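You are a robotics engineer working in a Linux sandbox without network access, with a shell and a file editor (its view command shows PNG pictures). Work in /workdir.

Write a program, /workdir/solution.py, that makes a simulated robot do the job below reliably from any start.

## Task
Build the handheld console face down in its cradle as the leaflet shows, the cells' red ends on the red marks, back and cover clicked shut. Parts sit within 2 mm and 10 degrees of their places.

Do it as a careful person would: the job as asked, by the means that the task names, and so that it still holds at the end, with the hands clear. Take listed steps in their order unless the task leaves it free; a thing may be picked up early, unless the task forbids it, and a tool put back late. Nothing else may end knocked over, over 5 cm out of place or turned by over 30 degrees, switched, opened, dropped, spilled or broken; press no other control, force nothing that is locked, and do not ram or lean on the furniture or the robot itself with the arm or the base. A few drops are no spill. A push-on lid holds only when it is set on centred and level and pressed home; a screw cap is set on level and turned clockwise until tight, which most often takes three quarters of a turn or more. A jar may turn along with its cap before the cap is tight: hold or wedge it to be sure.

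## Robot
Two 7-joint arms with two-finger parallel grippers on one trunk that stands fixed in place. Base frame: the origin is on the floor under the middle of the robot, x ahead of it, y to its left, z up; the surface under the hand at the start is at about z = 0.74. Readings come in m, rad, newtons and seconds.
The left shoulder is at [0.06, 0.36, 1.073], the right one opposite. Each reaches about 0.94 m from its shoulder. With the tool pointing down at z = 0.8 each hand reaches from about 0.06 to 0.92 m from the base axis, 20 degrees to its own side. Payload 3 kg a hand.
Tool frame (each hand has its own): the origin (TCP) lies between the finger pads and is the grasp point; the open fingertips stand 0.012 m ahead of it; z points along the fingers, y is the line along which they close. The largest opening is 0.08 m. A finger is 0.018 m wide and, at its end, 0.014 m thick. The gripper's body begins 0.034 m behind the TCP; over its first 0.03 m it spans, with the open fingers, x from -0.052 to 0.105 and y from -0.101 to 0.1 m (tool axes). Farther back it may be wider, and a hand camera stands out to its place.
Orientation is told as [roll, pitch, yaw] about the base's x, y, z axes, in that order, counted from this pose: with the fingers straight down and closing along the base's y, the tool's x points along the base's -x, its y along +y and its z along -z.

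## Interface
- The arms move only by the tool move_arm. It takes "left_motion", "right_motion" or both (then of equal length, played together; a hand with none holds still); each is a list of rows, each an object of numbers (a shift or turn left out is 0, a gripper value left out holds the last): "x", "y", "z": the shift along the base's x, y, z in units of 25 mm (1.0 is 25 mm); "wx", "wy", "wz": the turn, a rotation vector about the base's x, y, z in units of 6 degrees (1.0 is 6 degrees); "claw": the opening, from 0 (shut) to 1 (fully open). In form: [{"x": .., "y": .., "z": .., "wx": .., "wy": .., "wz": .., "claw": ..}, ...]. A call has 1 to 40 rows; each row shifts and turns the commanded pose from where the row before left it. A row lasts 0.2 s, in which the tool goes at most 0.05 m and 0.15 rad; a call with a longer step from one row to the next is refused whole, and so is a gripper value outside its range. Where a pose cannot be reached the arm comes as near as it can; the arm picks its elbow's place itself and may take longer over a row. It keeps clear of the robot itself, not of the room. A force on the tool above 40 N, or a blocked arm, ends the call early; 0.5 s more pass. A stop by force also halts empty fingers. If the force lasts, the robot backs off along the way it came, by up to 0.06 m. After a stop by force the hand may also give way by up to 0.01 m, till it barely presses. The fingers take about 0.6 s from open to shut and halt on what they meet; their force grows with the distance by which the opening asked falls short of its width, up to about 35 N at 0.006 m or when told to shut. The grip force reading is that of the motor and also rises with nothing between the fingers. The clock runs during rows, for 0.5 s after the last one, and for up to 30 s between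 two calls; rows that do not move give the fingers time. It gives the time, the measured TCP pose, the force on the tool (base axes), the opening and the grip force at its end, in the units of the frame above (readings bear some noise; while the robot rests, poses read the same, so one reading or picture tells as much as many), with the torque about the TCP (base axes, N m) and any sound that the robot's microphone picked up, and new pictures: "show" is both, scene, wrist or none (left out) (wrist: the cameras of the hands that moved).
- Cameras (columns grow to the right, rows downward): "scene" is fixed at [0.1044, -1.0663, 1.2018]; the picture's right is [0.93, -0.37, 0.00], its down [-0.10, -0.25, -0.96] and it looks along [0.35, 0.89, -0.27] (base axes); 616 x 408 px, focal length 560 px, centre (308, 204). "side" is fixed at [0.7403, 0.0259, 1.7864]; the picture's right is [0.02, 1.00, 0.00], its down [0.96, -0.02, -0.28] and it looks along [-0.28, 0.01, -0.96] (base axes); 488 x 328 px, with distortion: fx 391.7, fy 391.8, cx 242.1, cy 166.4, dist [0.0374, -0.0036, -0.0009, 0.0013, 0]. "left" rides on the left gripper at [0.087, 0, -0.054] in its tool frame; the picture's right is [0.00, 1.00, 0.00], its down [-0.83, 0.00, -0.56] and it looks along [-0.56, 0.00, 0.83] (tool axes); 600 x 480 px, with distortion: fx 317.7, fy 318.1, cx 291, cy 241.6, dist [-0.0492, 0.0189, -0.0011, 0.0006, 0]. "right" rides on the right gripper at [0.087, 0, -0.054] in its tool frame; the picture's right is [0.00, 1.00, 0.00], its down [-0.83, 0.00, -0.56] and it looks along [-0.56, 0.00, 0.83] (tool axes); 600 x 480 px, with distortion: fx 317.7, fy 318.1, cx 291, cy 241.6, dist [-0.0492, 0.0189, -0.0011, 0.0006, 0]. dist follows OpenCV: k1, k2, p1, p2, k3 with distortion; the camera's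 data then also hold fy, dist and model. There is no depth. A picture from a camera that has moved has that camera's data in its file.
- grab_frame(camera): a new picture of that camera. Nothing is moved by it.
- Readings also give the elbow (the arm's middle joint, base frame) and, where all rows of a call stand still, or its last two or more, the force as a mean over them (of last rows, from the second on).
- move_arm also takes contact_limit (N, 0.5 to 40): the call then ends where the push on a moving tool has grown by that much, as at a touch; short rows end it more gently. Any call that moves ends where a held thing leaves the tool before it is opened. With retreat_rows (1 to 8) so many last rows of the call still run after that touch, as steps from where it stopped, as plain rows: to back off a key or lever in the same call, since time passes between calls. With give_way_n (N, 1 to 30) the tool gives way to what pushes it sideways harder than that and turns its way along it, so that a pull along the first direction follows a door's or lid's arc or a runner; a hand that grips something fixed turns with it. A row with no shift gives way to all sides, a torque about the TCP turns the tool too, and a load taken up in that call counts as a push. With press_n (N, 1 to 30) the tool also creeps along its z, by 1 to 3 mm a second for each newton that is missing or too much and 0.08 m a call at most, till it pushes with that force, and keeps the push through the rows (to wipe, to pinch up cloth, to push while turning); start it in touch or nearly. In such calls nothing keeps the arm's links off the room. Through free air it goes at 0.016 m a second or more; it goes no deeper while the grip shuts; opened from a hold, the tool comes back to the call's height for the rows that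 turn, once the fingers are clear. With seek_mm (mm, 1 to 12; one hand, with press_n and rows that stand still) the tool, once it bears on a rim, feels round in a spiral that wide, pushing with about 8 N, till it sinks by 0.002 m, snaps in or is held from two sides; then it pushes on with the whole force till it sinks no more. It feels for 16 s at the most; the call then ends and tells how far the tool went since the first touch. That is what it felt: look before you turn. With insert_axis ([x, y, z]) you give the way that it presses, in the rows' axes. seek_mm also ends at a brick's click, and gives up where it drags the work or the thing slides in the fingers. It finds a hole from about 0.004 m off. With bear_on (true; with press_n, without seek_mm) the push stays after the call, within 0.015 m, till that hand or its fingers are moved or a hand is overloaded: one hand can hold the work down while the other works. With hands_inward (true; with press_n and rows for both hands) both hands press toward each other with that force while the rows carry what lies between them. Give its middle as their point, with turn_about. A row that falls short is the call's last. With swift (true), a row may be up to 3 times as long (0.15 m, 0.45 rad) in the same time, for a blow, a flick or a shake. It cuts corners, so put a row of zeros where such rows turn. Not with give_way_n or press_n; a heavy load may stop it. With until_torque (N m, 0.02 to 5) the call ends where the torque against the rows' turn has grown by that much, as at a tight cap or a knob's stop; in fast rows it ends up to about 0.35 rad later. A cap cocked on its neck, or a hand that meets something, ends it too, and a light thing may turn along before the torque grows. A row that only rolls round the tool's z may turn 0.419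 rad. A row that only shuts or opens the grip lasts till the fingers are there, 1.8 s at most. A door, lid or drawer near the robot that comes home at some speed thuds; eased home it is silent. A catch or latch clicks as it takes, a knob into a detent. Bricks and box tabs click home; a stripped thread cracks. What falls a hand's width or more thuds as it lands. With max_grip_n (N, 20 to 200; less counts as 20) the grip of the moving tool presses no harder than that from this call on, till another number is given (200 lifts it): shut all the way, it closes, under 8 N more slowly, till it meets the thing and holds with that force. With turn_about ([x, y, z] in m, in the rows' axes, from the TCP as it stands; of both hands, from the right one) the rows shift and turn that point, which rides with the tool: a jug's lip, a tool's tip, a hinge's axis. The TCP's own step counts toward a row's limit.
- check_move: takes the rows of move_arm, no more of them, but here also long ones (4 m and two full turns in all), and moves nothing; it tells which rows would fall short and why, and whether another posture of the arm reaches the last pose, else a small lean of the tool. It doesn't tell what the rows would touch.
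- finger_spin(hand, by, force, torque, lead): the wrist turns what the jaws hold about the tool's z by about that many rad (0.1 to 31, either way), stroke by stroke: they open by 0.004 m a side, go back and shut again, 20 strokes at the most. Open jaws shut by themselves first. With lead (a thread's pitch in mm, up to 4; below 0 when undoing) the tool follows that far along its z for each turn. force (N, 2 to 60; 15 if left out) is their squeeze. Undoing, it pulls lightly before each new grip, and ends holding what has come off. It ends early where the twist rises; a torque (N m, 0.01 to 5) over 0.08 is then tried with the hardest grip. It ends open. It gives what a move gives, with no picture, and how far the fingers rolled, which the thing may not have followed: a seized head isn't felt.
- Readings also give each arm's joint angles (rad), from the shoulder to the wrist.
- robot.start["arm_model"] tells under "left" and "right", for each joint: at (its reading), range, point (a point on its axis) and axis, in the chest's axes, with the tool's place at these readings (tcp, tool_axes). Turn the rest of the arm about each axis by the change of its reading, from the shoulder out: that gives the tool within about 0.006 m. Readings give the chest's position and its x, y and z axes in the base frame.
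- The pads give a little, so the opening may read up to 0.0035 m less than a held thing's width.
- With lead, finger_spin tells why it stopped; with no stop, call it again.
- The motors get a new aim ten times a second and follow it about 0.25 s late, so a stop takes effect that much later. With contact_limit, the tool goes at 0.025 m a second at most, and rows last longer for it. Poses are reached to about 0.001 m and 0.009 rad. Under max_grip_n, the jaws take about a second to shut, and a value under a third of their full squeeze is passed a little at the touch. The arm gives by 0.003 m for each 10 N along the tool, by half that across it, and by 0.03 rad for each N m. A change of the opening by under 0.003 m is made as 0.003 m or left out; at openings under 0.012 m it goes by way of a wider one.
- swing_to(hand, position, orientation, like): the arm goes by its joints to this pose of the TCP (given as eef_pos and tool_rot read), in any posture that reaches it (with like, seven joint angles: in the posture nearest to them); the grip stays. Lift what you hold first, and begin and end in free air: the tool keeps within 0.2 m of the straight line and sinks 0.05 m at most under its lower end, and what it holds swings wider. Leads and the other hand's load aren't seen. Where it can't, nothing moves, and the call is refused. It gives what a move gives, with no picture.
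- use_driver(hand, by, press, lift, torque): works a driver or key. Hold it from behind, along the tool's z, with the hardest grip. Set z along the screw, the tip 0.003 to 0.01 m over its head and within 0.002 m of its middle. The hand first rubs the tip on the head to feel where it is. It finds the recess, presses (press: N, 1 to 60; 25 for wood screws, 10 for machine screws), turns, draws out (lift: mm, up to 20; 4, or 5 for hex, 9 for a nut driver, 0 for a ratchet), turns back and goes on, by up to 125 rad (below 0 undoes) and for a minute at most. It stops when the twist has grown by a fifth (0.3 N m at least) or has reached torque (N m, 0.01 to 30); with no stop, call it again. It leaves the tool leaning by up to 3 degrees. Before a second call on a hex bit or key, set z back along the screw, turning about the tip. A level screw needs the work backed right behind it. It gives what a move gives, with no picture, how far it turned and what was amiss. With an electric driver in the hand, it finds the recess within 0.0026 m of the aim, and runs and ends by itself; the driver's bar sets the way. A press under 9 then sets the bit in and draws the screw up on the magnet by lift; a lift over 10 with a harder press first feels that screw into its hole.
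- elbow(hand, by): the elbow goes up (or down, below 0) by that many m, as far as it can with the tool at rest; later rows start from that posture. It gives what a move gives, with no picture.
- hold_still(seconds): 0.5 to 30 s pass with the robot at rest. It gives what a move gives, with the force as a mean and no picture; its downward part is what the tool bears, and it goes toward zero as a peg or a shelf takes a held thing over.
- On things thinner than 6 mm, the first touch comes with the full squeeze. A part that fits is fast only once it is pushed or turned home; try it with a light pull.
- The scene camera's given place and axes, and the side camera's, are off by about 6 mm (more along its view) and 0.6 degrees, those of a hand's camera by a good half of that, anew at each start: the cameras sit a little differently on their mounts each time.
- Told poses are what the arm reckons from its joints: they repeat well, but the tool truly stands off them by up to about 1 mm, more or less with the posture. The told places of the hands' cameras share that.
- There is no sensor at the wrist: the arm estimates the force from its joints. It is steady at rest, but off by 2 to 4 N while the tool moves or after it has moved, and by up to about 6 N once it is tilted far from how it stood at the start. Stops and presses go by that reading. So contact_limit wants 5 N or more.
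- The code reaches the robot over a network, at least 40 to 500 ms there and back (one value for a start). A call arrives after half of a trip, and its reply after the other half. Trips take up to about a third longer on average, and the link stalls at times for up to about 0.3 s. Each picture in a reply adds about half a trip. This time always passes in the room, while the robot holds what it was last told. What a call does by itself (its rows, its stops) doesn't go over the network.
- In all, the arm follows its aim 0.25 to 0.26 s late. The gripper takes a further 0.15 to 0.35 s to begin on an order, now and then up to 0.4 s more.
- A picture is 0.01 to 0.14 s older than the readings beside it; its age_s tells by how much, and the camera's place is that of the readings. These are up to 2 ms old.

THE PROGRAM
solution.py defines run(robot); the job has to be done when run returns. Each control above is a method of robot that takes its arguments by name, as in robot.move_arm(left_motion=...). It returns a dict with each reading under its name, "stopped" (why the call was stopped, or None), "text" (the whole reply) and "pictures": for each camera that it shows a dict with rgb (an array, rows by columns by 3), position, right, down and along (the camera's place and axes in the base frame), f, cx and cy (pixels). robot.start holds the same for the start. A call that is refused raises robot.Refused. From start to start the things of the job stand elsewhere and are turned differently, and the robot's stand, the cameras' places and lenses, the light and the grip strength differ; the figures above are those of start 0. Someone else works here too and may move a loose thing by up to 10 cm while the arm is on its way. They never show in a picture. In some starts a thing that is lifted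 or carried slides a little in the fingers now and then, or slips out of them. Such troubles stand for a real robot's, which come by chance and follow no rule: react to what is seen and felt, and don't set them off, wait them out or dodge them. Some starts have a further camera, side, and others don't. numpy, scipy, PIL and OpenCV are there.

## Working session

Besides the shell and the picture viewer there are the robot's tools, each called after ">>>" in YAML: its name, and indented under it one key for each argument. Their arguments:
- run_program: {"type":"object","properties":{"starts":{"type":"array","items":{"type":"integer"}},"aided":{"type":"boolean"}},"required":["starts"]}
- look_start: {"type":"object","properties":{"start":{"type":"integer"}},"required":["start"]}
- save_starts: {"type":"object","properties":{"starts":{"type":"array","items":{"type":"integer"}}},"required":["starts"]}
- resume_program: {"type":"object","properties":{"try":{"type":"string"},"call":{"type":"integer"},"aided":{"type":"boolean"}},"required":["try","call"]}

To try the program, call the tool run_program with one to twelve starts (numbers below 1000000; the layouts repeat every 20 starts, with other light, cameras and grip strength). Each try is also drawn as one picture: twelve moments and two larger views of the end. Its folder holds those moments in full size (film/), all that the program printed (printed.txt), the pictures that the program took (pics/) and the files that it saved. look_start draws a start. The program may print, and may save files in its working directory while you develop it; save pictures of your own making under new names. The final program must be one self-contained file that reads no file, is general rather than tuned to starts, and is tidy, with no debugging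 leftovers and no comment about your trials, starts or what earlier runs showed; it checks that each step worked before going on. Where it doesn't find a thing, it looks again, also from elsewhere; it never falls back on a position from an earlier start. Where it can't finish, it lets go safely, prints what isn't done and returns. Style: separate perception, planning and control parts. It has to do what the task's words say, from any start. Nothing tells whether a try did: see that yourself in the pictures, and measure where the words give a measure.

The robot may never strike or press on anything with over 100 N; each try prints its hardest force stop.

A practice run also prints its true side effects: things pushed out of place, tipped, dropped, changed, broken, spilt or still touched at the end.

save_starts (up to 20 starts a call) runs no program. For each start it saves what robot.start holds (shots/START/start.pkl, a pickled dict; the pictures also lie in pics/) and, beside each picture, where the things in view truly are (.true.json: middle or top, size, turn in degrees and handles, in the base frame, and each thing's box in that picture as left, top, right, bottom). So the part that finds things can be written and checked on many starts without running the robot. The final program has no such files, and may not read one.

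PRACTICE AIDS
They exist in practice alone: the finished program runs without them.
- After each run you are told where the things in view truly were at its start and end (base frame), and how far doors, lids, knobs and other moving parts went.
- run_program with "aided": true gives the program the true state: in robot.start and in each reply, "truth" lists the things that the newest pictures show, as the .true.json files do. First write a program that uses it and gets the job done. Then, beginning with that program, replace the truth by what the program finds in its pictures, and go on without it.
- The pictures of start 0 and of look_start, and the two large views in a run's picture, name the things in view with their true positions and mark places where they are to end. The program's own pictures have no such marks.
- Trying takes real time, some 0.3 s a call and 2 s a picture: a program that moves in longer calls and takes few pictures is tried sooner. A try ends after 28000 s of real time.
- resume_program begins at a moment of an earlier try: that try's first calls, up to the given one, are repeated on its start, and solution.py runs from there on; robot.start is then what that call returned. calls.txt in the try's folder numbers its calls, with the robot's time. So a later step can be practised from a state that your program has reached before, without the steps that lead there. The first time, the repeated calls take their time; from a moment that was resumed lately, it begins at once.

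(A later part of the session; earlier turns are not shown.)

View /workdir/view/a.png

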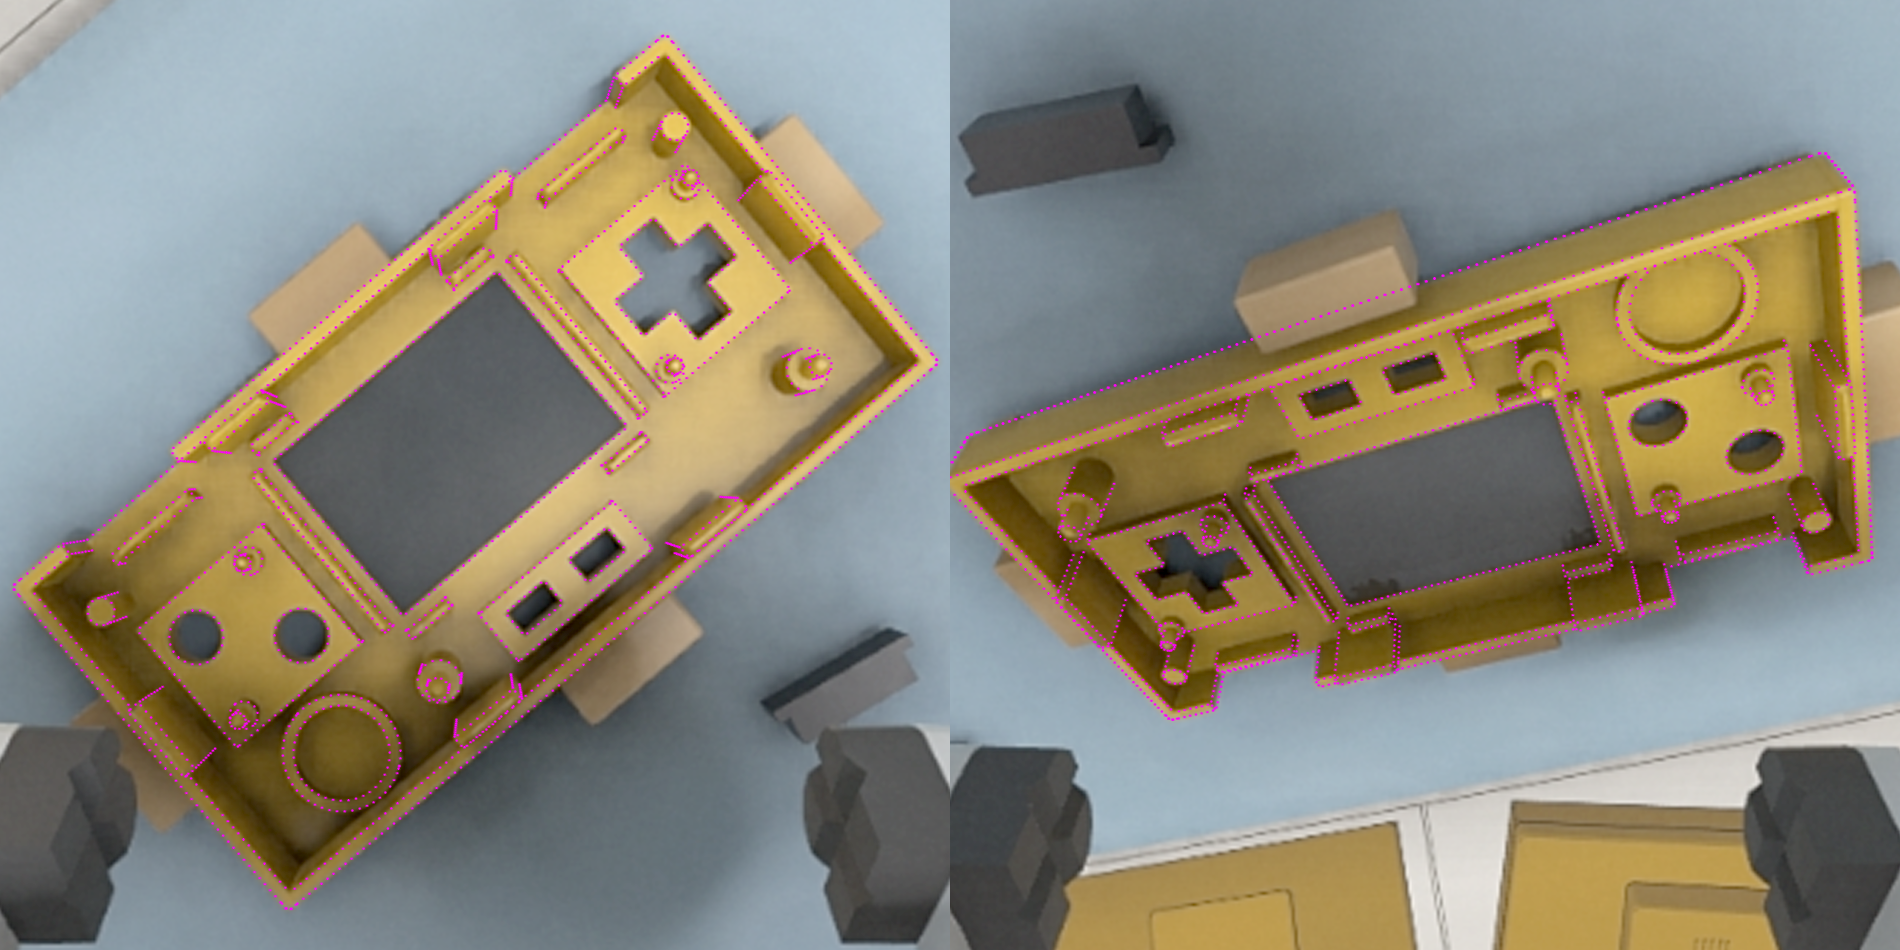

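```bash
cd /workdir && ls && wc -l src/*.py tools/*.py && cat src/a_geom.py src/b_models.py
```

```text
data
exp
pics
runs
shots
solution.py
src
start0
tools
view
  198 src/a_geom.py
  138 src/b_models.py
   27 src/c_hand.py
  220 src/d_vision.py
   30 src/dev_kit.py
  134 src/dev_view.py
  133 src/e_find.py
  139 src/f_plan.py
   88 src/g_control.py
   19 tools/ba0.py
   12 tools/build.py
   31 tools/c1.py
   38 tools/cam.py
   29 tools/ex_head.py
   11 tools/k1.py
   11 tools/k2.py
    9 tools/lib.py
   13 tools/m1.py
   35 tools/m2.py
   40 tools/m3.py
   10 tools/m4.py
   42 tools/m5.py
   18 tools/m6.py
   15 tools/m7.py
   18 tools/mont.py
   21 tools/starts.py
   10 tools/v1.py
    9 tools/v2.py
 1498 total
from copy import copy
from functools import cached_property, lru_cache
from itertools import product

import cv2
import numpy as np
from scipy.spatial import ConvexHull
from scipy.spatial.transform import Rotation

# ======================================================================
# Geometry. Lengths are in mm, angles in degrees, poses are 4 x 4 matrices.
# ======================================================================

EX, EY, EZ = np.eye(3)


def unit(v):
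    return v / np.linalg.norm(v, axis=-1, keepdims=True)


def frame(position=(0, 0, 0), axes=np.eye(3)):
    pose = np.eye(4)
    pose[:3, :3], pose[:3, 3] = axes, position
    return pose


def turn(axis, degrees):
    return frame(axes=Rotation.from_rotvec(np.radians(degrees) * np.asarray(axis, float)).as_matrix())


def level(x, y, z, yaw=0.0):
    return frame((x, y, z)) @ turn(EZ, yaw)


def inverse(pose):
    return frame(-pose[:3, :3].T @ pose[:3, 3], pose[:3, :3].T)


def carry(pose, points):
    return np.asarray(points, float) @ pose[:3, :3].T + pose[:3, 3]


def shifted(pose, by):
    return frame(pose[:3, 3] + by, pose[:3, :3])


def nudged(pose, twist):
    """The pose shifted by twist[:3] and turned about its own origin by twist[3:] (rad)."""
    return frame(pose[:3, 3] + twist[:3], Rotation.from_rotvec(twist[3:]).as_matrix() @ pose[:3, :3])


def twist_between(a, b):
    return np.r_[b[:3, 3] - a[:3, 3], Rotation.from_matrix(b[:3, :3] @ a[:3, :3].T).as_rotvec()]


def gap_between(a, b):
    """Distance and angle from one pose to another."""
    twist = twist_between(a, b)
    return np.linalg.norm(twist[:3]), np.degrees(np.linalg.norm(twist[3:]))


def yaw_of(pose):
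    return np.degrees(np.arctan2(pose[1, 0] - pose[0, 1], pose[0, 0] + pose[1, 1]))


def tilt_of(pose):
    return np.degrees(np.arccos(np.clip(pose[2, 2], -1, 1)))


def wrap(degrees):
    return (degrees + 180) % 360 - 180


class Solid:
    """A box, or a cylinder round its z. Its role is 'body', 'hole' or 'print'."""

    def __init__(self, pose, half, is_round=False, role='body'):
        self.pose, self.half, self.is_round, self.role = pose, np.array(half, float), is_round, role

    def moved(self, pose):
        return Solid(pose @ self.pose, self.half, self.is_round, self.role)

    def distance(self, points):
        """Signed distance of points from the surface, below zero inside."""
        p = (points - self.pose[:3, 3]) @ self.pose[:3, :3]
        if self.is_round:
            q = np.stack([np.hypot(p[..., 0], p[..., 1]) - self.half[0], abs(p[..., 2]) - self.half[2]], -1)
        else:
            q = abs(p) - self.half
        return np.linalg.norm(np.maximum(q, 0), axis=-1) + np.minimum(q.max(-1), 0)

    def pierce(self, starts, rays, margin):
        """How far along each ray it enters and leaves the solid, grown by the margin."""
        starts = (starts - self.pose[:3, 3]) @ self.pose[:3, :3]
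        rays = rays @ self.pose[:3, :3] + 1e-7
        half = self.half + margin
        a, b = (-half - starts) / rays, (half - starts) / rays
        enter, leave = np.minimum(a, b).max(-1), np.maximum(a, b).min(-1)
        if self.is_round:
            starts, rays = starts[..., :2], rays[..., :2]
            square = (rays ** 2).sum(-1)
            middle = -(rays * starts).sum(-1) / square
            root = np.sqrt(np.maximum(middle ** 2 - ((starts ** 2).sum(-1) - half[0] ** 2) / square, 0))
            enter, leave = np.maximum(enter, middle - root), np.minimum(leave, middle + root)
        return enter, leave

    def hides(self, points, eye, margin=-0.08):
        """Which of the points have this solid between themselves and the eye."""
        enter, leave = self.pierce(eye, points - eye, margin)
        return (enter < leave) & (enter < 1) & (leave > 0)

    def edges(self, step):
        """Points along the edges, each with the normals of the two faces that meet there."""
        rows = []
        ends = (-1, 1) if self.role == 'body' else (1,)
        if self.is_round:
            count = max(12, int(2 * np.pi * self.half[0] / step))
            angle = np.arange(count) * 2 * np.pi / count
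            out = np.c_[np.cos(angle), np.sin(angle), 0 * angle]
            for s in ends:
                rows.append(np.stack([out * self.half[0] + s * self.half[2] * EZ, out, 0 * out + s * EZ], 1))
        else:
            axes = np.eye(3)
            for i, j, k in ((0, 1, 2), (1, 0, 2), (2, 0, 1))[:3 if self.role == 'body' else 2]:
                count = max(1, int(round(2 * self.half[i] / step)))
                line = ((np.arange(count) + 0.5) * 2 / count - 1)[:, None] * self.half[i] * axes[i]
                for sj in (-1, 1):
                    for sk in ends if k == 2 else (-1, 1):
                        a, b = sj * axes[j], sk * axes[k]
                        rows.append(np.stack([line + (a + b) * self.half, 0 * line + a, 0 * line + b], 1))
        rows = np.concatenate(rows) @ self.pose[:3, :3].T
        return rows[:, 0] + self.pose[:3, 3], rows[:, 1], rows[:, 2]

    def limbs(self, eye, step):
        """The two outline lines of a cylinder's side, as points and tangents."""
        e = (eye - self.pose[:3, 3]) @ self.pose[:3, :3]
        spread = np.arccos(min(1.0, self.half[0] / max(np.hypot(e[0], e[1]), 1e-6)))
        count = max(1, int(round(2 * self.half[2] / step)))
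        line = ((np.arange(count) + 0.5) * 2 / count - 1)[:, None] * self.half[2] * EZ
        angles = np.arctan2(e[1], e[0]) + np.array([-spread, spread])
        points = np.concatenate([line + self.half[0] * np.array([np.cos(a), np.sin(a), 0]) for a in angles])
        return carry(self.pose, points), np.tile(self.pose[:3, 2], (len(points), 1))

    def skin(self, step):
        """Points spread over the surface."""
        grid = np.stack(np.meshgrid(*[np.linspace(-h, h, int(2 * h / step) + 2) for h in self.half]), -1)
        points = grid.reshape(-1, 3)
        points = points[(abs(points) > self.half - 1e-6).any(1)]
        if self.is_round:
            points[:, :2] *= (abs(points[:, :2]).max(1) / (np.hypot(*points[:, :2].T) + 1e-9))[:, None]
        return carry(self.pose, points)


def box(x, y, z, role='body'):
    """A box from its ranges; a single number r stands for (-r, r)."""
    low, high = np.array([sorted(r) if np.ndim(r) else (-r, r) for r in (x, y, z)], float).T
    return Solid(frame((low + high) / 2), (high - low) / 2, role=role)


def disc(x, y, radius, z, role='body'):
    return Solid(frame((x, y, (z[0] + z[1]) / 2)), (radius, radius, abs(z[1] - z[0]) / 2), True, role)


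class Shape:
    """A rigid thing made of solids, with the points on its edges that a camera can follow."""

    def __init__(self, solids, step=1.0):
        self.solids, self.step = solids, step
        self.bodies = [s for s in solids if s.role == 'body']
        points, tangents = [], []
        for solid in solids:
            p, a, b = solid.edges(step)
            filled = sum(self.contains(p + 0.1 * (i * a + j * b)).astype(int) for i in (-1, 1) for j in (-1, 1))
            real = filled == 2 if solid.role == 'print' else filled % 2 == 1
            points.append(p[real])
            tangents.append(np.cross(a, b)[real])
        self.points, self.tangents = np.concatenate(points), np.concatenate(tangents)
        self.skin = np.concatenate([s.skin(2 * step) for s in self.bodies])
        self.hull = self.skin[ConvexHull(self.skin).vertices]
        self.radius = np.linalg.norm(self.hull - (self.hull.min(0) + self.hull.max(0)) / 2, axis=1).max()

    def contains(self, points):
        inside = np.any([s.distance(points) < 0 for s in self.bodies], 0)
        for solid in self.solids:
            if solid.role == 'hole':
                inside &= solid.distance(points) > 0
        return inside

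    def placed(self, pose):
        return [s.moved(pose) for s in self.bodies]

    def seen_edges(self, eye):
        """The edge points and tangents that an eye (in the shape's axes) sees."""
        limbs = [s.limbs(eye, self.step) for s in self.bodies if s.is_round]
        points = np.concatenate([self.points] + [p for p, _ in limbs])
        tangents = np.concatenate([self.tangents] + [t for _, t in limbs])
        seen = ~np.any([s.hides(points, eye) for s in self.bodies], 0)
        return points[seen], tangents[seen]
from a_geom import *

# ======================================================================
# The kit and its bench. Each part is drawn as it lies in the finished console,
# with its origin in the middle of its underside; x points to the shoulder keys.
# Seats and fixtures are told from the middle of the front shell's underside.
# ======================================================================

SIDES = (-1, 1)
TABLE, BOARD = -20.0, -6.0
PROJECT_BOARD = box((-185, 125), 360, (TABLE, BOARD))


def fixtures():
    """The table, the board with its cradle, and the leaflet."""
    leaflet = box((0, 10), 210, (0, 330)).moved(frame((124, 0, TABLE)) @ turn(EY, 30.3))
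    return ([box(1500, 1500, (TABLE - 20, TABLE)), PROJECT_BOARD, leaflet]
            + [box((40.5 * s, 51.3 * s), 14, (BOARD, 8.6)) for s in SIDES]
            + [box(14, (80.8 * s, 91.3 * s), (BOARD, 8.6)) for s in SIDES])


def front_shell_solids():
    solids = [box(40, 80, (0, 2.5)), box((-12, 28), 29, (0, 2.5), 'print'),
              box((-40, -37.5), 80, (0, 13.5)), box((37.5, 40), 40.5, (0, 13.5)),
              box((-12, 20), (-70, -38), (0, 6)), box((-10.5, 19.5), (38, 70), (0, 6)), box((-33, -21), 17, (0, 6)),
              box((-7.9, 15.9), (-58.4, -49.6), (-1, 6), 'hole'), box((-0.4, 8.4), (-65.9, -42.1), (-1, 6), 'hole'),
              disc(-2, 46, 5.3, (-1, 6), 'hole'), disc(11, 62, 5.3, (-1, 6), 'hole'),
              disc(-24.5, 55, 11.5, (0, 6)), disc(-24.5, 55, 9.4, (2.5, 6), 'hole')]
    for s in SIDES:
        solids += [box(40, (77.5 * s, 80 * s), (0, 13.5)), box((37.5, 40), (67.5 * s, 80 * s), (0, 13.5)),
                   box((-29.9, -24.1), (3.1 * s, 12.9 * s), (-1, 6), 'hole'), disc(25.6, 70 * s, 2.55, (0, 13.5)),
                   box((-12, 28), (31.4 * s, 33.3 * s), (0, 6)), box((-16.4, -14.4), (20 * s, 30 * s), (0, 6)),
                   box((30.4, 32.5), (20 * s, 30 * s), (0, 6)), box((31.3, 33.5), (44 * s, 64 * s), (0, 8)),
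                   box((34.3, 36.9), (20 * s, 34 * s), (0, 16.8)), box((-36.9, -34.3), (20 * s, 34 * s), (0, 16.8)),
                   box(8, (74.3 * s, 76.9 * s), (0, 16.8))]
    for y in (30, -60):
        solids += [disc(-25, y, 4, (0, 13.5)), disc(-25, y, 2, (0, 20))]
    for x, y in ((-6.5, 64), (15.5, 44), (-8.5, -41.5), (16.5, -66.5)):
        solids += [disc(x, y, 2.7, (0, 8.2)), disc(x, y, 1.5, (0, 12.6))]
    return solids


FRONT_SHELL = Shape(front_shell_solids(), 1.5)


def back_shell_solids():
    solids = [box(40, 80, (0, 9.5)), box((24, 36), 31, (0, 9.5), 'print'), box(1, 21.5, (0, 17))]
    for s in SIDES:
        solids += [box(18.8, (26.7 * s, 28.5 * s), (0, 23)), box((-4 * s, -14 * s), (12 * s, 23 * s), (0, 9.5), 'print')]
        solids += [box((17 * t, 18.8 * t), (10 * s, 28.5 * s), (0, 23)) for t in SIDES]
    return solids


def pad_solids(holes, domes):
    return ([box(16.5, 17, (0, 2))] + [disc(x, y, 1.9, (-1, 2), 'hole') for x, y in holes]
            + [disc(x, y, 3.3, (0, 4)) for x, y in domes] + [disc(x, y, 1.9, (0, 4), 'print') for x, y in domes])


class Hold:
    """Two opposite faces of a part that the fingers can pinch.

    The faces lie `width` apart round `middle`; `half` is their half length and half height. The angles are
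    those of the closing line from the part's y. The fingertips overlap the faces by `bites` (least, most).
    """

    def __init__(self, width, middle, half, angles, bites, slides=(0,)):
        self.width, self.middle, self.half = width, middle, half
        self.angles, self.bites, self.slides = angles, bites, slides


class Part:
    """A part of the kit. `ways` are the turns of it that look and fit alike; `colours` has the main one first."""

    def __init__(self, name, colours, solids, seat, ways, holds):
        self.name, self.colours, self.seat, self.ways, self.holds = name, colours.split(), seat, ways, holds
        self.shape = Shape(solids, 0.8 if max(s.half.max() for s in solids) < 20 else 1.5)
        low, high = self.shape.hull.min(0), self.shape.hull.max(0)
        self.size = np.r_[high[:2] - low[:2], high[2]]
        self.middle = self.size[2] / 2 * EZ

    def upright(self, pose):
        """The same lie of the part, told in the way that leans least."""
        return max((pose @ way for way in self.ways), key=lambda p: round(p[2, 2], 6))


def turns(count, axis=EZ, height=0.0):
    return np.array([frame(height * EZ) @ turn(axis, 360 * k / count) @ frame(-height * EZ) for k in range(count)])


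ROUND = turns(24)
ALL_ANGLES = np.arange(0, 180, 7.5)


def kit():
    """The parts in the leaflet's order. The small ones are drawn without the chamfer at their foot."""
    key = [disc(0, 0, 6.5, (8, 10)), disc(0, 0, 4.85, (0.5, 8))]
    cross = [disc(0, 0, 14, (8, 10)), box(11.5, 4, (0.5, 8)), box(4, 11.5, (0.5, 8))]
    shoulder = [box((-4.5, -1.5), 15.5, (0.2, 10)), box((-1.5, 4.5), 13, (0.2, 10)),
                box((-2, -1), 13, (-5, -0.2), 'print').moved(turn(EX, 180))]
    strip = [box(4.5, 16, (8.5, 10)), box(2.5, (3.5, 12.5), (0.5, 8.5)), box(2.5, (-12.5, -3.5), (0.5, 8.5))]
    speaker = [disc(0, 0, 9, (0.3, 3)), disc(0, 0, 6.8, (3, 8))]
    screen = [box(22, 31, (0.5, 5.5)), box((7, 22), 10, (0, 5.5), 'print')]
    teal = pad_solids([(-11, 10), (11, -10)], [(6.5, 8), (-6.5, -8)])
    purple = pad_solids([(-12.5, 12.5), (12.5, -12.5)], [(8, 0), (-8, 0), (0, 8), (0, -8)])
    circuit = [box(31, 72, (0, 1.6)), box((5.4, 18.9), 27.8, (0, 8.6)),
               disc(-25, 30, 2.4, (-1, 1.6), 'hole'), disc(-25, -60, 2.4, (-1, 1.6), 'hole')]
    cell = [s.moved(frame((0, 0, 7)) @ turn(EX, -90))
            for s in (disc(0, 0, 7, (-25, 24)), disc(0, 0, 2.5, (24, 25)), disc(0, 0, 7, (-25, 12), 'print'))]

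    by_flange = [Hold(13, (0, 0, 9), (0, 1), ALL_ANGLES, (2.4, 6))]
    by_sides = [Hold(9, (0, 0, 5), (13, 5), [90], (3, 6)), Hold(31, (-3, 0, 5), (1.5, 5), [0], (4, 8))]
    by_edges = [Hold(33, (0, 0, 1), (17, 1), [90], (2.4, 3.2), (0, -4, 4, -8, 8)),
                Hold(34, (0, 0, 1), (16.5, 1), [0], (2.4, 3.2), (0, -4, 4, -8, 8))]
    by_middle = [Hold(14, (0, 0, 7), (10, 0), [90], (2.2, 4))]
    return [
        Part('blue key', 'blue', key, level(-2, 46, -2), ROUND, by_flange),
        Part('red key', 'red', key, level(11, 62, -2), ROUND, by_flange),
        Part('cross key', 'black grey', cross, level(4, -54, -2), turns(4),
             [Hold(28, (0, 0, 9), (0, 1), ALL_ANGLES, (2.4, 6))]),
        Part('left shoulder key', 'black grey', shoulder, level(38.5, 54, 2.5), turns(1), by_sides),
        Part('right shoulder key', 'black grey', shoulder, level(38.5, -54, 2.5), turns(1), by_sides),
        Part('start key strip', 'white grey', strip, level(-27, 0, -2.5), turns(2),
             [Hold(9, (0, 0, 9.25), (16, 0.75), [90], (2.4, 6)), Hold(32, (0, 0, 9.25), (4.5, 0.75), [0], (2.4, 6), (0, -5, 5))]),
        Part('loudspeaker', 'black grey white', speaker, level(-24.5, 55, 2.5), ROUND,
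             [Hold(13.6, (0, 0, 5.5), (0, 2.5), ALL_ANGLES, (2.4, 4.2)), Hold(18, (0, 0, 1.5), (0, 1.5), ALL_ANGLES, (2.4, 8))]),
        Part('screen', 'grey white orange tan', screen, level(8, 0, 2.5), turns(1),
             [Hold(62, (0, 0, 2.75), (22, 2.75), [0], (2.6, 4.5), (0, -4.5, 4.5)),
              Hold(44, (0, 0, 2.75), (31, 2.75), [90], (2.6, 4.5))]),
        Part('teal pad', 'teal', teal, level(4.5, 54, 8.2), turns(2), by_edges),
        Part('purple pad', 'purple', purple, level(4, -54, 8.2), turns(2), by_edges),
        Part('circuit board', 'green', circuit, level(0, 0, 13.5), turns(1),
             [Hold(13.5, (12.15, 0, 5.1), (27.8, 3.5), [90], (4, 6)), Hold(55.6, (12.15, 0, 5.1), (6.75, 3.5), [0], (4, 6))]),
        Part('back shell', 'yellow orange', back_shell_solids(), level(0, 0, 13.5), turns(1),
             [Hold(57, (0, 0, 16), (18, 7), [0], (8, 11))]),
        Part('near cell', 'black grey red', cell, level(-9, 0, 23), turns(72, EY, 7), by_middle),
        Part('far cell', 'black grey red', cell, level(9, 0, 23, 180), turns(72, EY, 7), by_middle),
        Part('cover', 'yellow orange', [box(22, 32, (0, 18))], level(0, 0, 23), turns(2),
             [Hold(44, (0, 0, 9), (32, 9), [90], (9, 12)), Hold(64, (0, 0, 9), (22, 9), [0], (9, 12))])]
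```

```bash
cd /workdir && cat src/c_hand.py src/d_vision.py
```

```text
from b_models import *

# ======================================================================
# The hand, in the tool's axes.
# ======================================================================

DOWN = np.diag([-1.0, 1.0, -1.0, 1.0])
TIP = 12.2
FINGER_HALF, FINGER_THICK, FULL_OPENING = 8.75, 14.5, 80.0
LENS = frame((87, 0, -54)) @ turn(EY, -34.2) @ turn(EZ, 90)
PALM = [box(32, 101, (-100, -34)), box((-52, -32), 13, (-80, -40)), box((32, 99), 25, (-85, -47)),
        box((32, 108), 25, (-85, -62)), disc(0, 0, 65, (-160, -100)), disc(0, 0, 110, (-260, -175))]


def hand_pose(position, yaw=0.0, pitch=0.0):
    """Fingers down; at no yaw the camera is on the robot's side, and pitch raises it."""
    return frame(position) @ turn(EZ, yaw) @ turn(EY, pitch) @ DOWN


def fingertips(inner, outer=None):
    """The room that the fingertips take while they go from one opening to another."""
    outer = inner if outer is None else outer
    return [box(FINGER_HALF, (s * inner / 2, s * (outer / 2 + FINGER_THICK)), (-5.6, TIP)) for s in SIDES]


def shanks(opening):
    return [box(10.5, (s * (opening / 2 + 8), s * (opening / 2 + 27)), (-34, -5.6)) for s in SIDES]
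from c_hand import *

# ======================================================================
# Perception: fitting a shape's edges to pictures.
# ======================================================================

FAINT = 0.06


def sample(image, pixels, method=cv2.INTER_LINEAR):
    """The image's values at an array of pixel places, rows by columns by 2."""
    return cv2.remap(image, np.float32(pixels), None, method)


# The rays on which materials lie in log(R/G), log(B/G), with the board's mat as the origin.
PALETTE = dict(mat=[(-0.05, 0), (0.01, 0)], table=[(-0.25, -0.1), (-0.5, -0.14), (-2.5, -0.19)],
               grey=[(0.13, -0.06), (0.2, -0.13)], teal=[(-0.65, -0.07), (-2.5, -0.05)],
               blue=[(-0.02, 0.3), (-0.2, 0.5), (-1, 0.8)], purple=[(0.36, 0.25), (0.9, 1.1)],
               red=[(0.6, -0.1), (2.5, -0.35)], yellow=[(0.37, -0.68), (0.55, -2.5)], tan=[(0.33, -0.3), (0.44, -0.52)],
               orange=[(0.56, -0.45), (0.8, -1.4)], green=[(-0.08, -0.27), (-1.3, -0.9)])
COLOURS = list(PALETTE) + ['black', 'white']


@lru_cache(maxsize=None)
def palette_chart():
    """The nearest material for each chroma, in steps of 0.01 from -2.5."""
    chart = np.zeros((len(PALETTE), 501, 501), np.uint8)
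    for layer, ray in zip(chart, PALETTE.values()):
        cv2.polylines(layer, [np.int32(np.rint(np.array(ray) * 100 + 250))], False, 1)
    return np.argmin([cv2.distanceTransform(1 - layer, cv2.DIST_L2, 5) for layer in chart], 0).astype(np.uint8)


class View:
    """A picture from a hand's camera, with the hand as it stood."""

    def __init__(self, picture, hand, opening, mount, mat_colour):
        self.rgb, self.mat_colour = np.asarray(picture['rgb']), mat_colour
        self.smooth = cv2.GaussianBlur(self.rgb.astype(np.float32), (0, 0), 0.7)
        self.hand, self.opening, self.pose = hand, opening, hand @ mount
        self.focal = np.array([picture['f'], picture.get('fy', picture['f'])])
        self.centre = np.array([picture['cx'], picture['cy']])
        self.distortion = np.array(picture.get('dist', np.zeros(5)), float)

    @property
    def eye(self):
        return self.pose[:3, 3]

    @property
    def fingers(self):
        return [s.moved(self.hand) for s in fingertips(self.opening) + shanks(self.opening)]

    def project(self, points):
        p = (points - self.eye) @ self.pose[:3, :3]
        flat = np.clip(p[..., :2] / np.maximum(p[..., 2:], 1.0), -2, 2)
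        x, y = flat[..., 0], flat[..., 1]
        k1, k2, p1, p2, k3 = self.distortion
        r = x * x + y * y
        bent = [x * k + 2 * p1 * x * y + p2 * (r + 2 * x * x), y * k + 2 * p2 * x * y + p1 * (r + 2 * y * y)]
        return np.stack(bent, -1) * self.focal + self.centre

    def rays(self, pixels):
        flat = (np.atleast_2d(pixels) - self.centre) / self.focal
        flat = cv2.undistortPoints(flat[:, None], np.eye(3), self.distortion)[:, 0]
        return unit(np.c_[flat, np.ones(len(flat))] @ self.pose[:3, :3].T)

    def on_level(self, pixels, z):
        rays = self.rays(pixels)
        return self.eye + rays * ((z - self.eye[2]) / np.minimum(rays[:, 2:], -0.05))

    def shows(self, pixels, margin=3):
        return ((pixels > margin) & (pixels < np.array(self.rgb.shape[1::-1]) - 1 - margin)).all(-1)

    def edges_of(self, shape, pose, blockers=()):
        """The shape's edge points and tangents (its own axes) that nothing hides from this camera."""
        points, tangents = shape.seen_edges(carry(inverse(pose), self.eye))
        placed = carry(pose, points)
        seen = self.shows(self.project(placed))
        for solid, margin in [(s, 0.3) for s in self.fingers] + [(s, -0.05) for s in blockers]:
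            seen &= ~solid.hides(placed, self.eye, margin)
        return points[seen], tangents[seen]

    def covered(self, solids, margin=2):
        """The pixels on which these solids lie."""
        mask = np.zeros(self.rgb.shape[:2], np.uint8)
        for solid in solids:
            points = solid.skin(solid.half.max() / 6)
            points = points[(points - self.eye) @ self.pose[:3, 2] > 10]
            if len(points):
                cv2.fillConvexPoly(mask, cv2.convexHull(np.int32(np.rint(self.project(points)))), 1)
        return cv2.dilate(mask, np.ones((2 * margin + 1,) * 2)) > 0

    @cached_property
    def labels(self):
        """Each pixel's place in COLOURS. Black and white are told by the light on the bench round about."""
        image = (cv2.GaussianBlur(self.smooth, (0, 0), 0.7) + 2) / self.mat_colour
        a, b = (np.clip(np.rint(np.log(image[..., k] / image[..., 1]) * 100 + 250), 0, 500).astype(int) for k in (0, 2))
        labels = palette_chart()[b, a]
        mat, table, grey = (labels == COLOURS.index(name) for name in ('mat', 'table', 'grey'))
        light, bench = image[..., 1] / np.where(table, 0.7, 1).astype(np.float32), np.float32(mat | table)
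        shade = light / (cv2.blur(light * bench, (75, 75)) + 0.01) * (cv2.blur(bench, (75, 75)) + 0.01)
        labels[(mat | table) & (shade < 0.5) | grey & (shade < 0.72)] = COLOURS.index('black')
        labels[grey & (shade > 1.02)] = COLOURS.index('white')
        return labels

    def coloured(self, colours):
        return np.isin(self.labels, [COLOURS.index(name) for name in colours])

    @cached_property
    def ridges(self):
        """The picture's edges as ridges of one height and width, each with its direction as a doubled angle."""
        image = cv2.GaussianBlur(self.smooth, (0, 0), 0.5)
        scale = 1 / (image.mean(2, keepdims=True) + 25)
        gy, gx = (np.gradient(image, axis=k) * scale for k in (0, 1))
        doubled = np.stack([(gx * gx - gy * gy).sum(2), (2 * gx * gy).sum(2)], -1)
        power, angle = np.linalg.norm(doubled, axis=2), np.arctan2(doubled[..., 1], doubled[..., 0]) / 2
        across, places = np.stack([np.cos(angle), np.sin(angle)], -1), np.indices(power.shape)[::-1].transpose(1, 2, 0)
        crest = (power >= sample(power, places + across)) & (power > sample(power, places - across))
        return 2.2 * cv2.GaussianBlur(doubled * (crest / (power + FAINT ** 2))[..., None].astype(np.float32), (0, 0), 0.9)

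    def support(self, points, tangents):
        """How well an edge in the picture bears out each edge point (poses by points), from about 0 to 1."""
        pixels = self.project(points)
        x, y = np.moveaxis(unit(self.project(points + 0.1 * tangents) - pixels + 1e-12), -1, 0)
        return (sample(self.ridges, pixels) * np.stack([y * y - x * x, -2 * x * y], -1)).sum(-1)

    def find_edges(self, points, tangents, reach):
        """Looks across each edge point for the picture's edge, up to reach pixels away.

        Gives its offset in pixels, its weight, and the pixels by which the point crosses the edge per mm.
        """
        pixels = self.project(points)
        along = unit(self.project(points + 0.1 * tangents) - pixels + 1e-12)
        across = np.c_[-along[:, 1], along[:, 0]]
        steps = np.arange(-reach - 1, reach + 1.01, 0.5)
        line = pixels[:, None] + steps[:, None] * across[:, None]
        profile = np.mean([sample(self.smooth, line + k * along[:, None], cv2.INTER_CUBIC) for k in (-1, 0, 1)], 0)
        slope = np.linalg.norm(profile[:, 2:] - profile[:, :-2], axis=2) / (profile.mean((1, 2))[:, None] + 25)
        before, here, after, steps = slope[:, :-2], slope[:, 1:-1], slope[:, 2:], steps[2:-2]
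        score = ((here >= before) & (here > after)) * np.sqrt(abs(here)) * np.exp(-0.5 * (steps / (0.6 * reach)) ** 2)
        best = np.arange(len(points)), score.argmax(1)
        before, here, after = before[best], here[best], after[best]
        offset = steps[best[1]] + 0.25 * np.clip((before - after) / np.minimum(before - 2 * here + after, -1e-6), -1, 1)
        found = (score[best] > 0) & self.shows(pixels, reach + 2)
        weight = found * here ** 2 / (here ** 2 + FAINT ** 2) / (1 + (offset / (0.3 * reach)) ** 2) ** 2
        gradient = np.stack([((self.project(points + 0.05 * e) - pixels) * across).sum(1) / 0.05 for e in np.eye(3)], 1)
        return offset, weight, gradient


def stiffness(spread, axes=np.eye(3)):
    """The weight of a belief in a pose, from its spread in mm and degrees along the given axes."""
    both = np.kron(np.eye(2), axes)
    return both @ np.diag((np.array(spread, float) * np.repeat([1, np.pi / 180], 3)) ** -2) @ both.T


def supports(views, shape, poses, blockers=()):
    """How well the pictures' edges bear out each of some poses that lie close together."""
    poses = np.array(poses)
    found = [np.zeros((len(poses), 1))]
    for view in views:
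        points, tangents = view.edges_of(shape, poses[len(poses) // 2], blockers)
        if len(points):
            axes = poses[:, :3, :3].transpose(0, 2, 1)
            found.append(view.support(points @ axes + poses[:, None, :3, 3], tangents @ axes))
    return np.concatenate(found, 1).mean(1)


def scan(views, shape, pose, directions, reach, step, blockers=()):
    """The best of the poses that are shifted from this one along the directions, and its support."""
    run = np.arange(-int(reach / step), int(reach / step) + 1) * step
    poses = [shifted(pose, np.dot(amounts, directions)) for amounts in product(run, repeat=len(directions))]
    scores = supports(views, shape, poses, blockers)
    return poses[scores.argmax()], scores.max()


def fit(views, shape, pose, belief, reaches=(4, 3, 2, 2), blockers=(), believed=None):
    """The pose near the given one at which the shape's edges lie on the pictures', and its support."""
    believed = pose if believed is None else believed
    for turn_number, reach in enumerate(reaches):
        if turn_number % 2 == 0:
            edges = [(view, *view.edges_of(shape, pose, blockers)) for view in views]
        normal, pull = belief.copy(), belief @ twist_between(pose, believed)
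        for view, points, tangents in edges:
            if len(points):
                points = carry(pose, points)
                offset, weight, gradient = view.find_edges(points, tangents @ pose[:3, :3].T, reach)
                rows = np.c_[gradient, np.cross(points - pose[:3, 3], gradient)]
                normal += rows.T @ (rows * weight[:, None])
                pull += rows.T @ (weight * offset)
        pose = nudged(pose, np.linalg.solve(normal, pull))
    return pose, supports(views, shape, [pose], blockers)[0]


def calibrate(views, shape, pose, mount, reaches, height_spread=30.0):
    """Fits the level shape's pose and the camera's mount together; each view may be off a little by itself."""
    slop = np.array([twist_between(view.hand @ mount, view.pose) for view in views])
    for reach in reaches:
        normal = np.zeros((12 + slop.size,) * 2)
        pull = np.zeros(len(normal))
        normal[:6, :6] = stiffness((30, 30, height_spread, 0.002, 0.002, 30))
        normal[6:12, 6:12] = stiffness((5, 5, 5, 1, 1, 1))
        normal[12:, 12:] = np.kron(np.eye(len(views)), stiffness((0.15, 0.15, 0.15, 0.02, 0.02, 0.02)))
        pull[12:] = -normal[12:, 12:] @ slop.ravel()
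        for i, view in enumerate(views):
            view.pose = nudged(view.hand @ mount, slop[i])
            points, tangents = view.edges_of(shape, pose)
            points = carry(pose, points)
            offset, weight, gradient = view.find_edges(points, tangents @ pose[:3, :3].T, reach)
            by_camera = -np.c_[gradient, np.cross(points - view.eye, gradient)]
            rows = np.zeros((len(points), len(normal)))
            rows[:, :6] = np.c_[gradient, np.cross(points - pose[:3, 3], gradient)]
            rows[:, 6:12] = by_camera @ np.kron(np.eye(2), view.hand[:3, :3])
            rows[:, 12 + 6 * i:18 + 6 * i] = by_camera
            normal += 0.3 * rows.T @ (rows * weight[:, None])
            pull += 0.3 * rows.T @ (weight * offset)
        change = np.linalg.solve(normal, pull)
        pose, mount, slop = nudged(pose, change[:6]), nudged(mount, change[6:12]), slop + change[12:].reshape(-1, 6)
    for view in views:
        view.pose = view.hand @ mount
    return pose, mount
```

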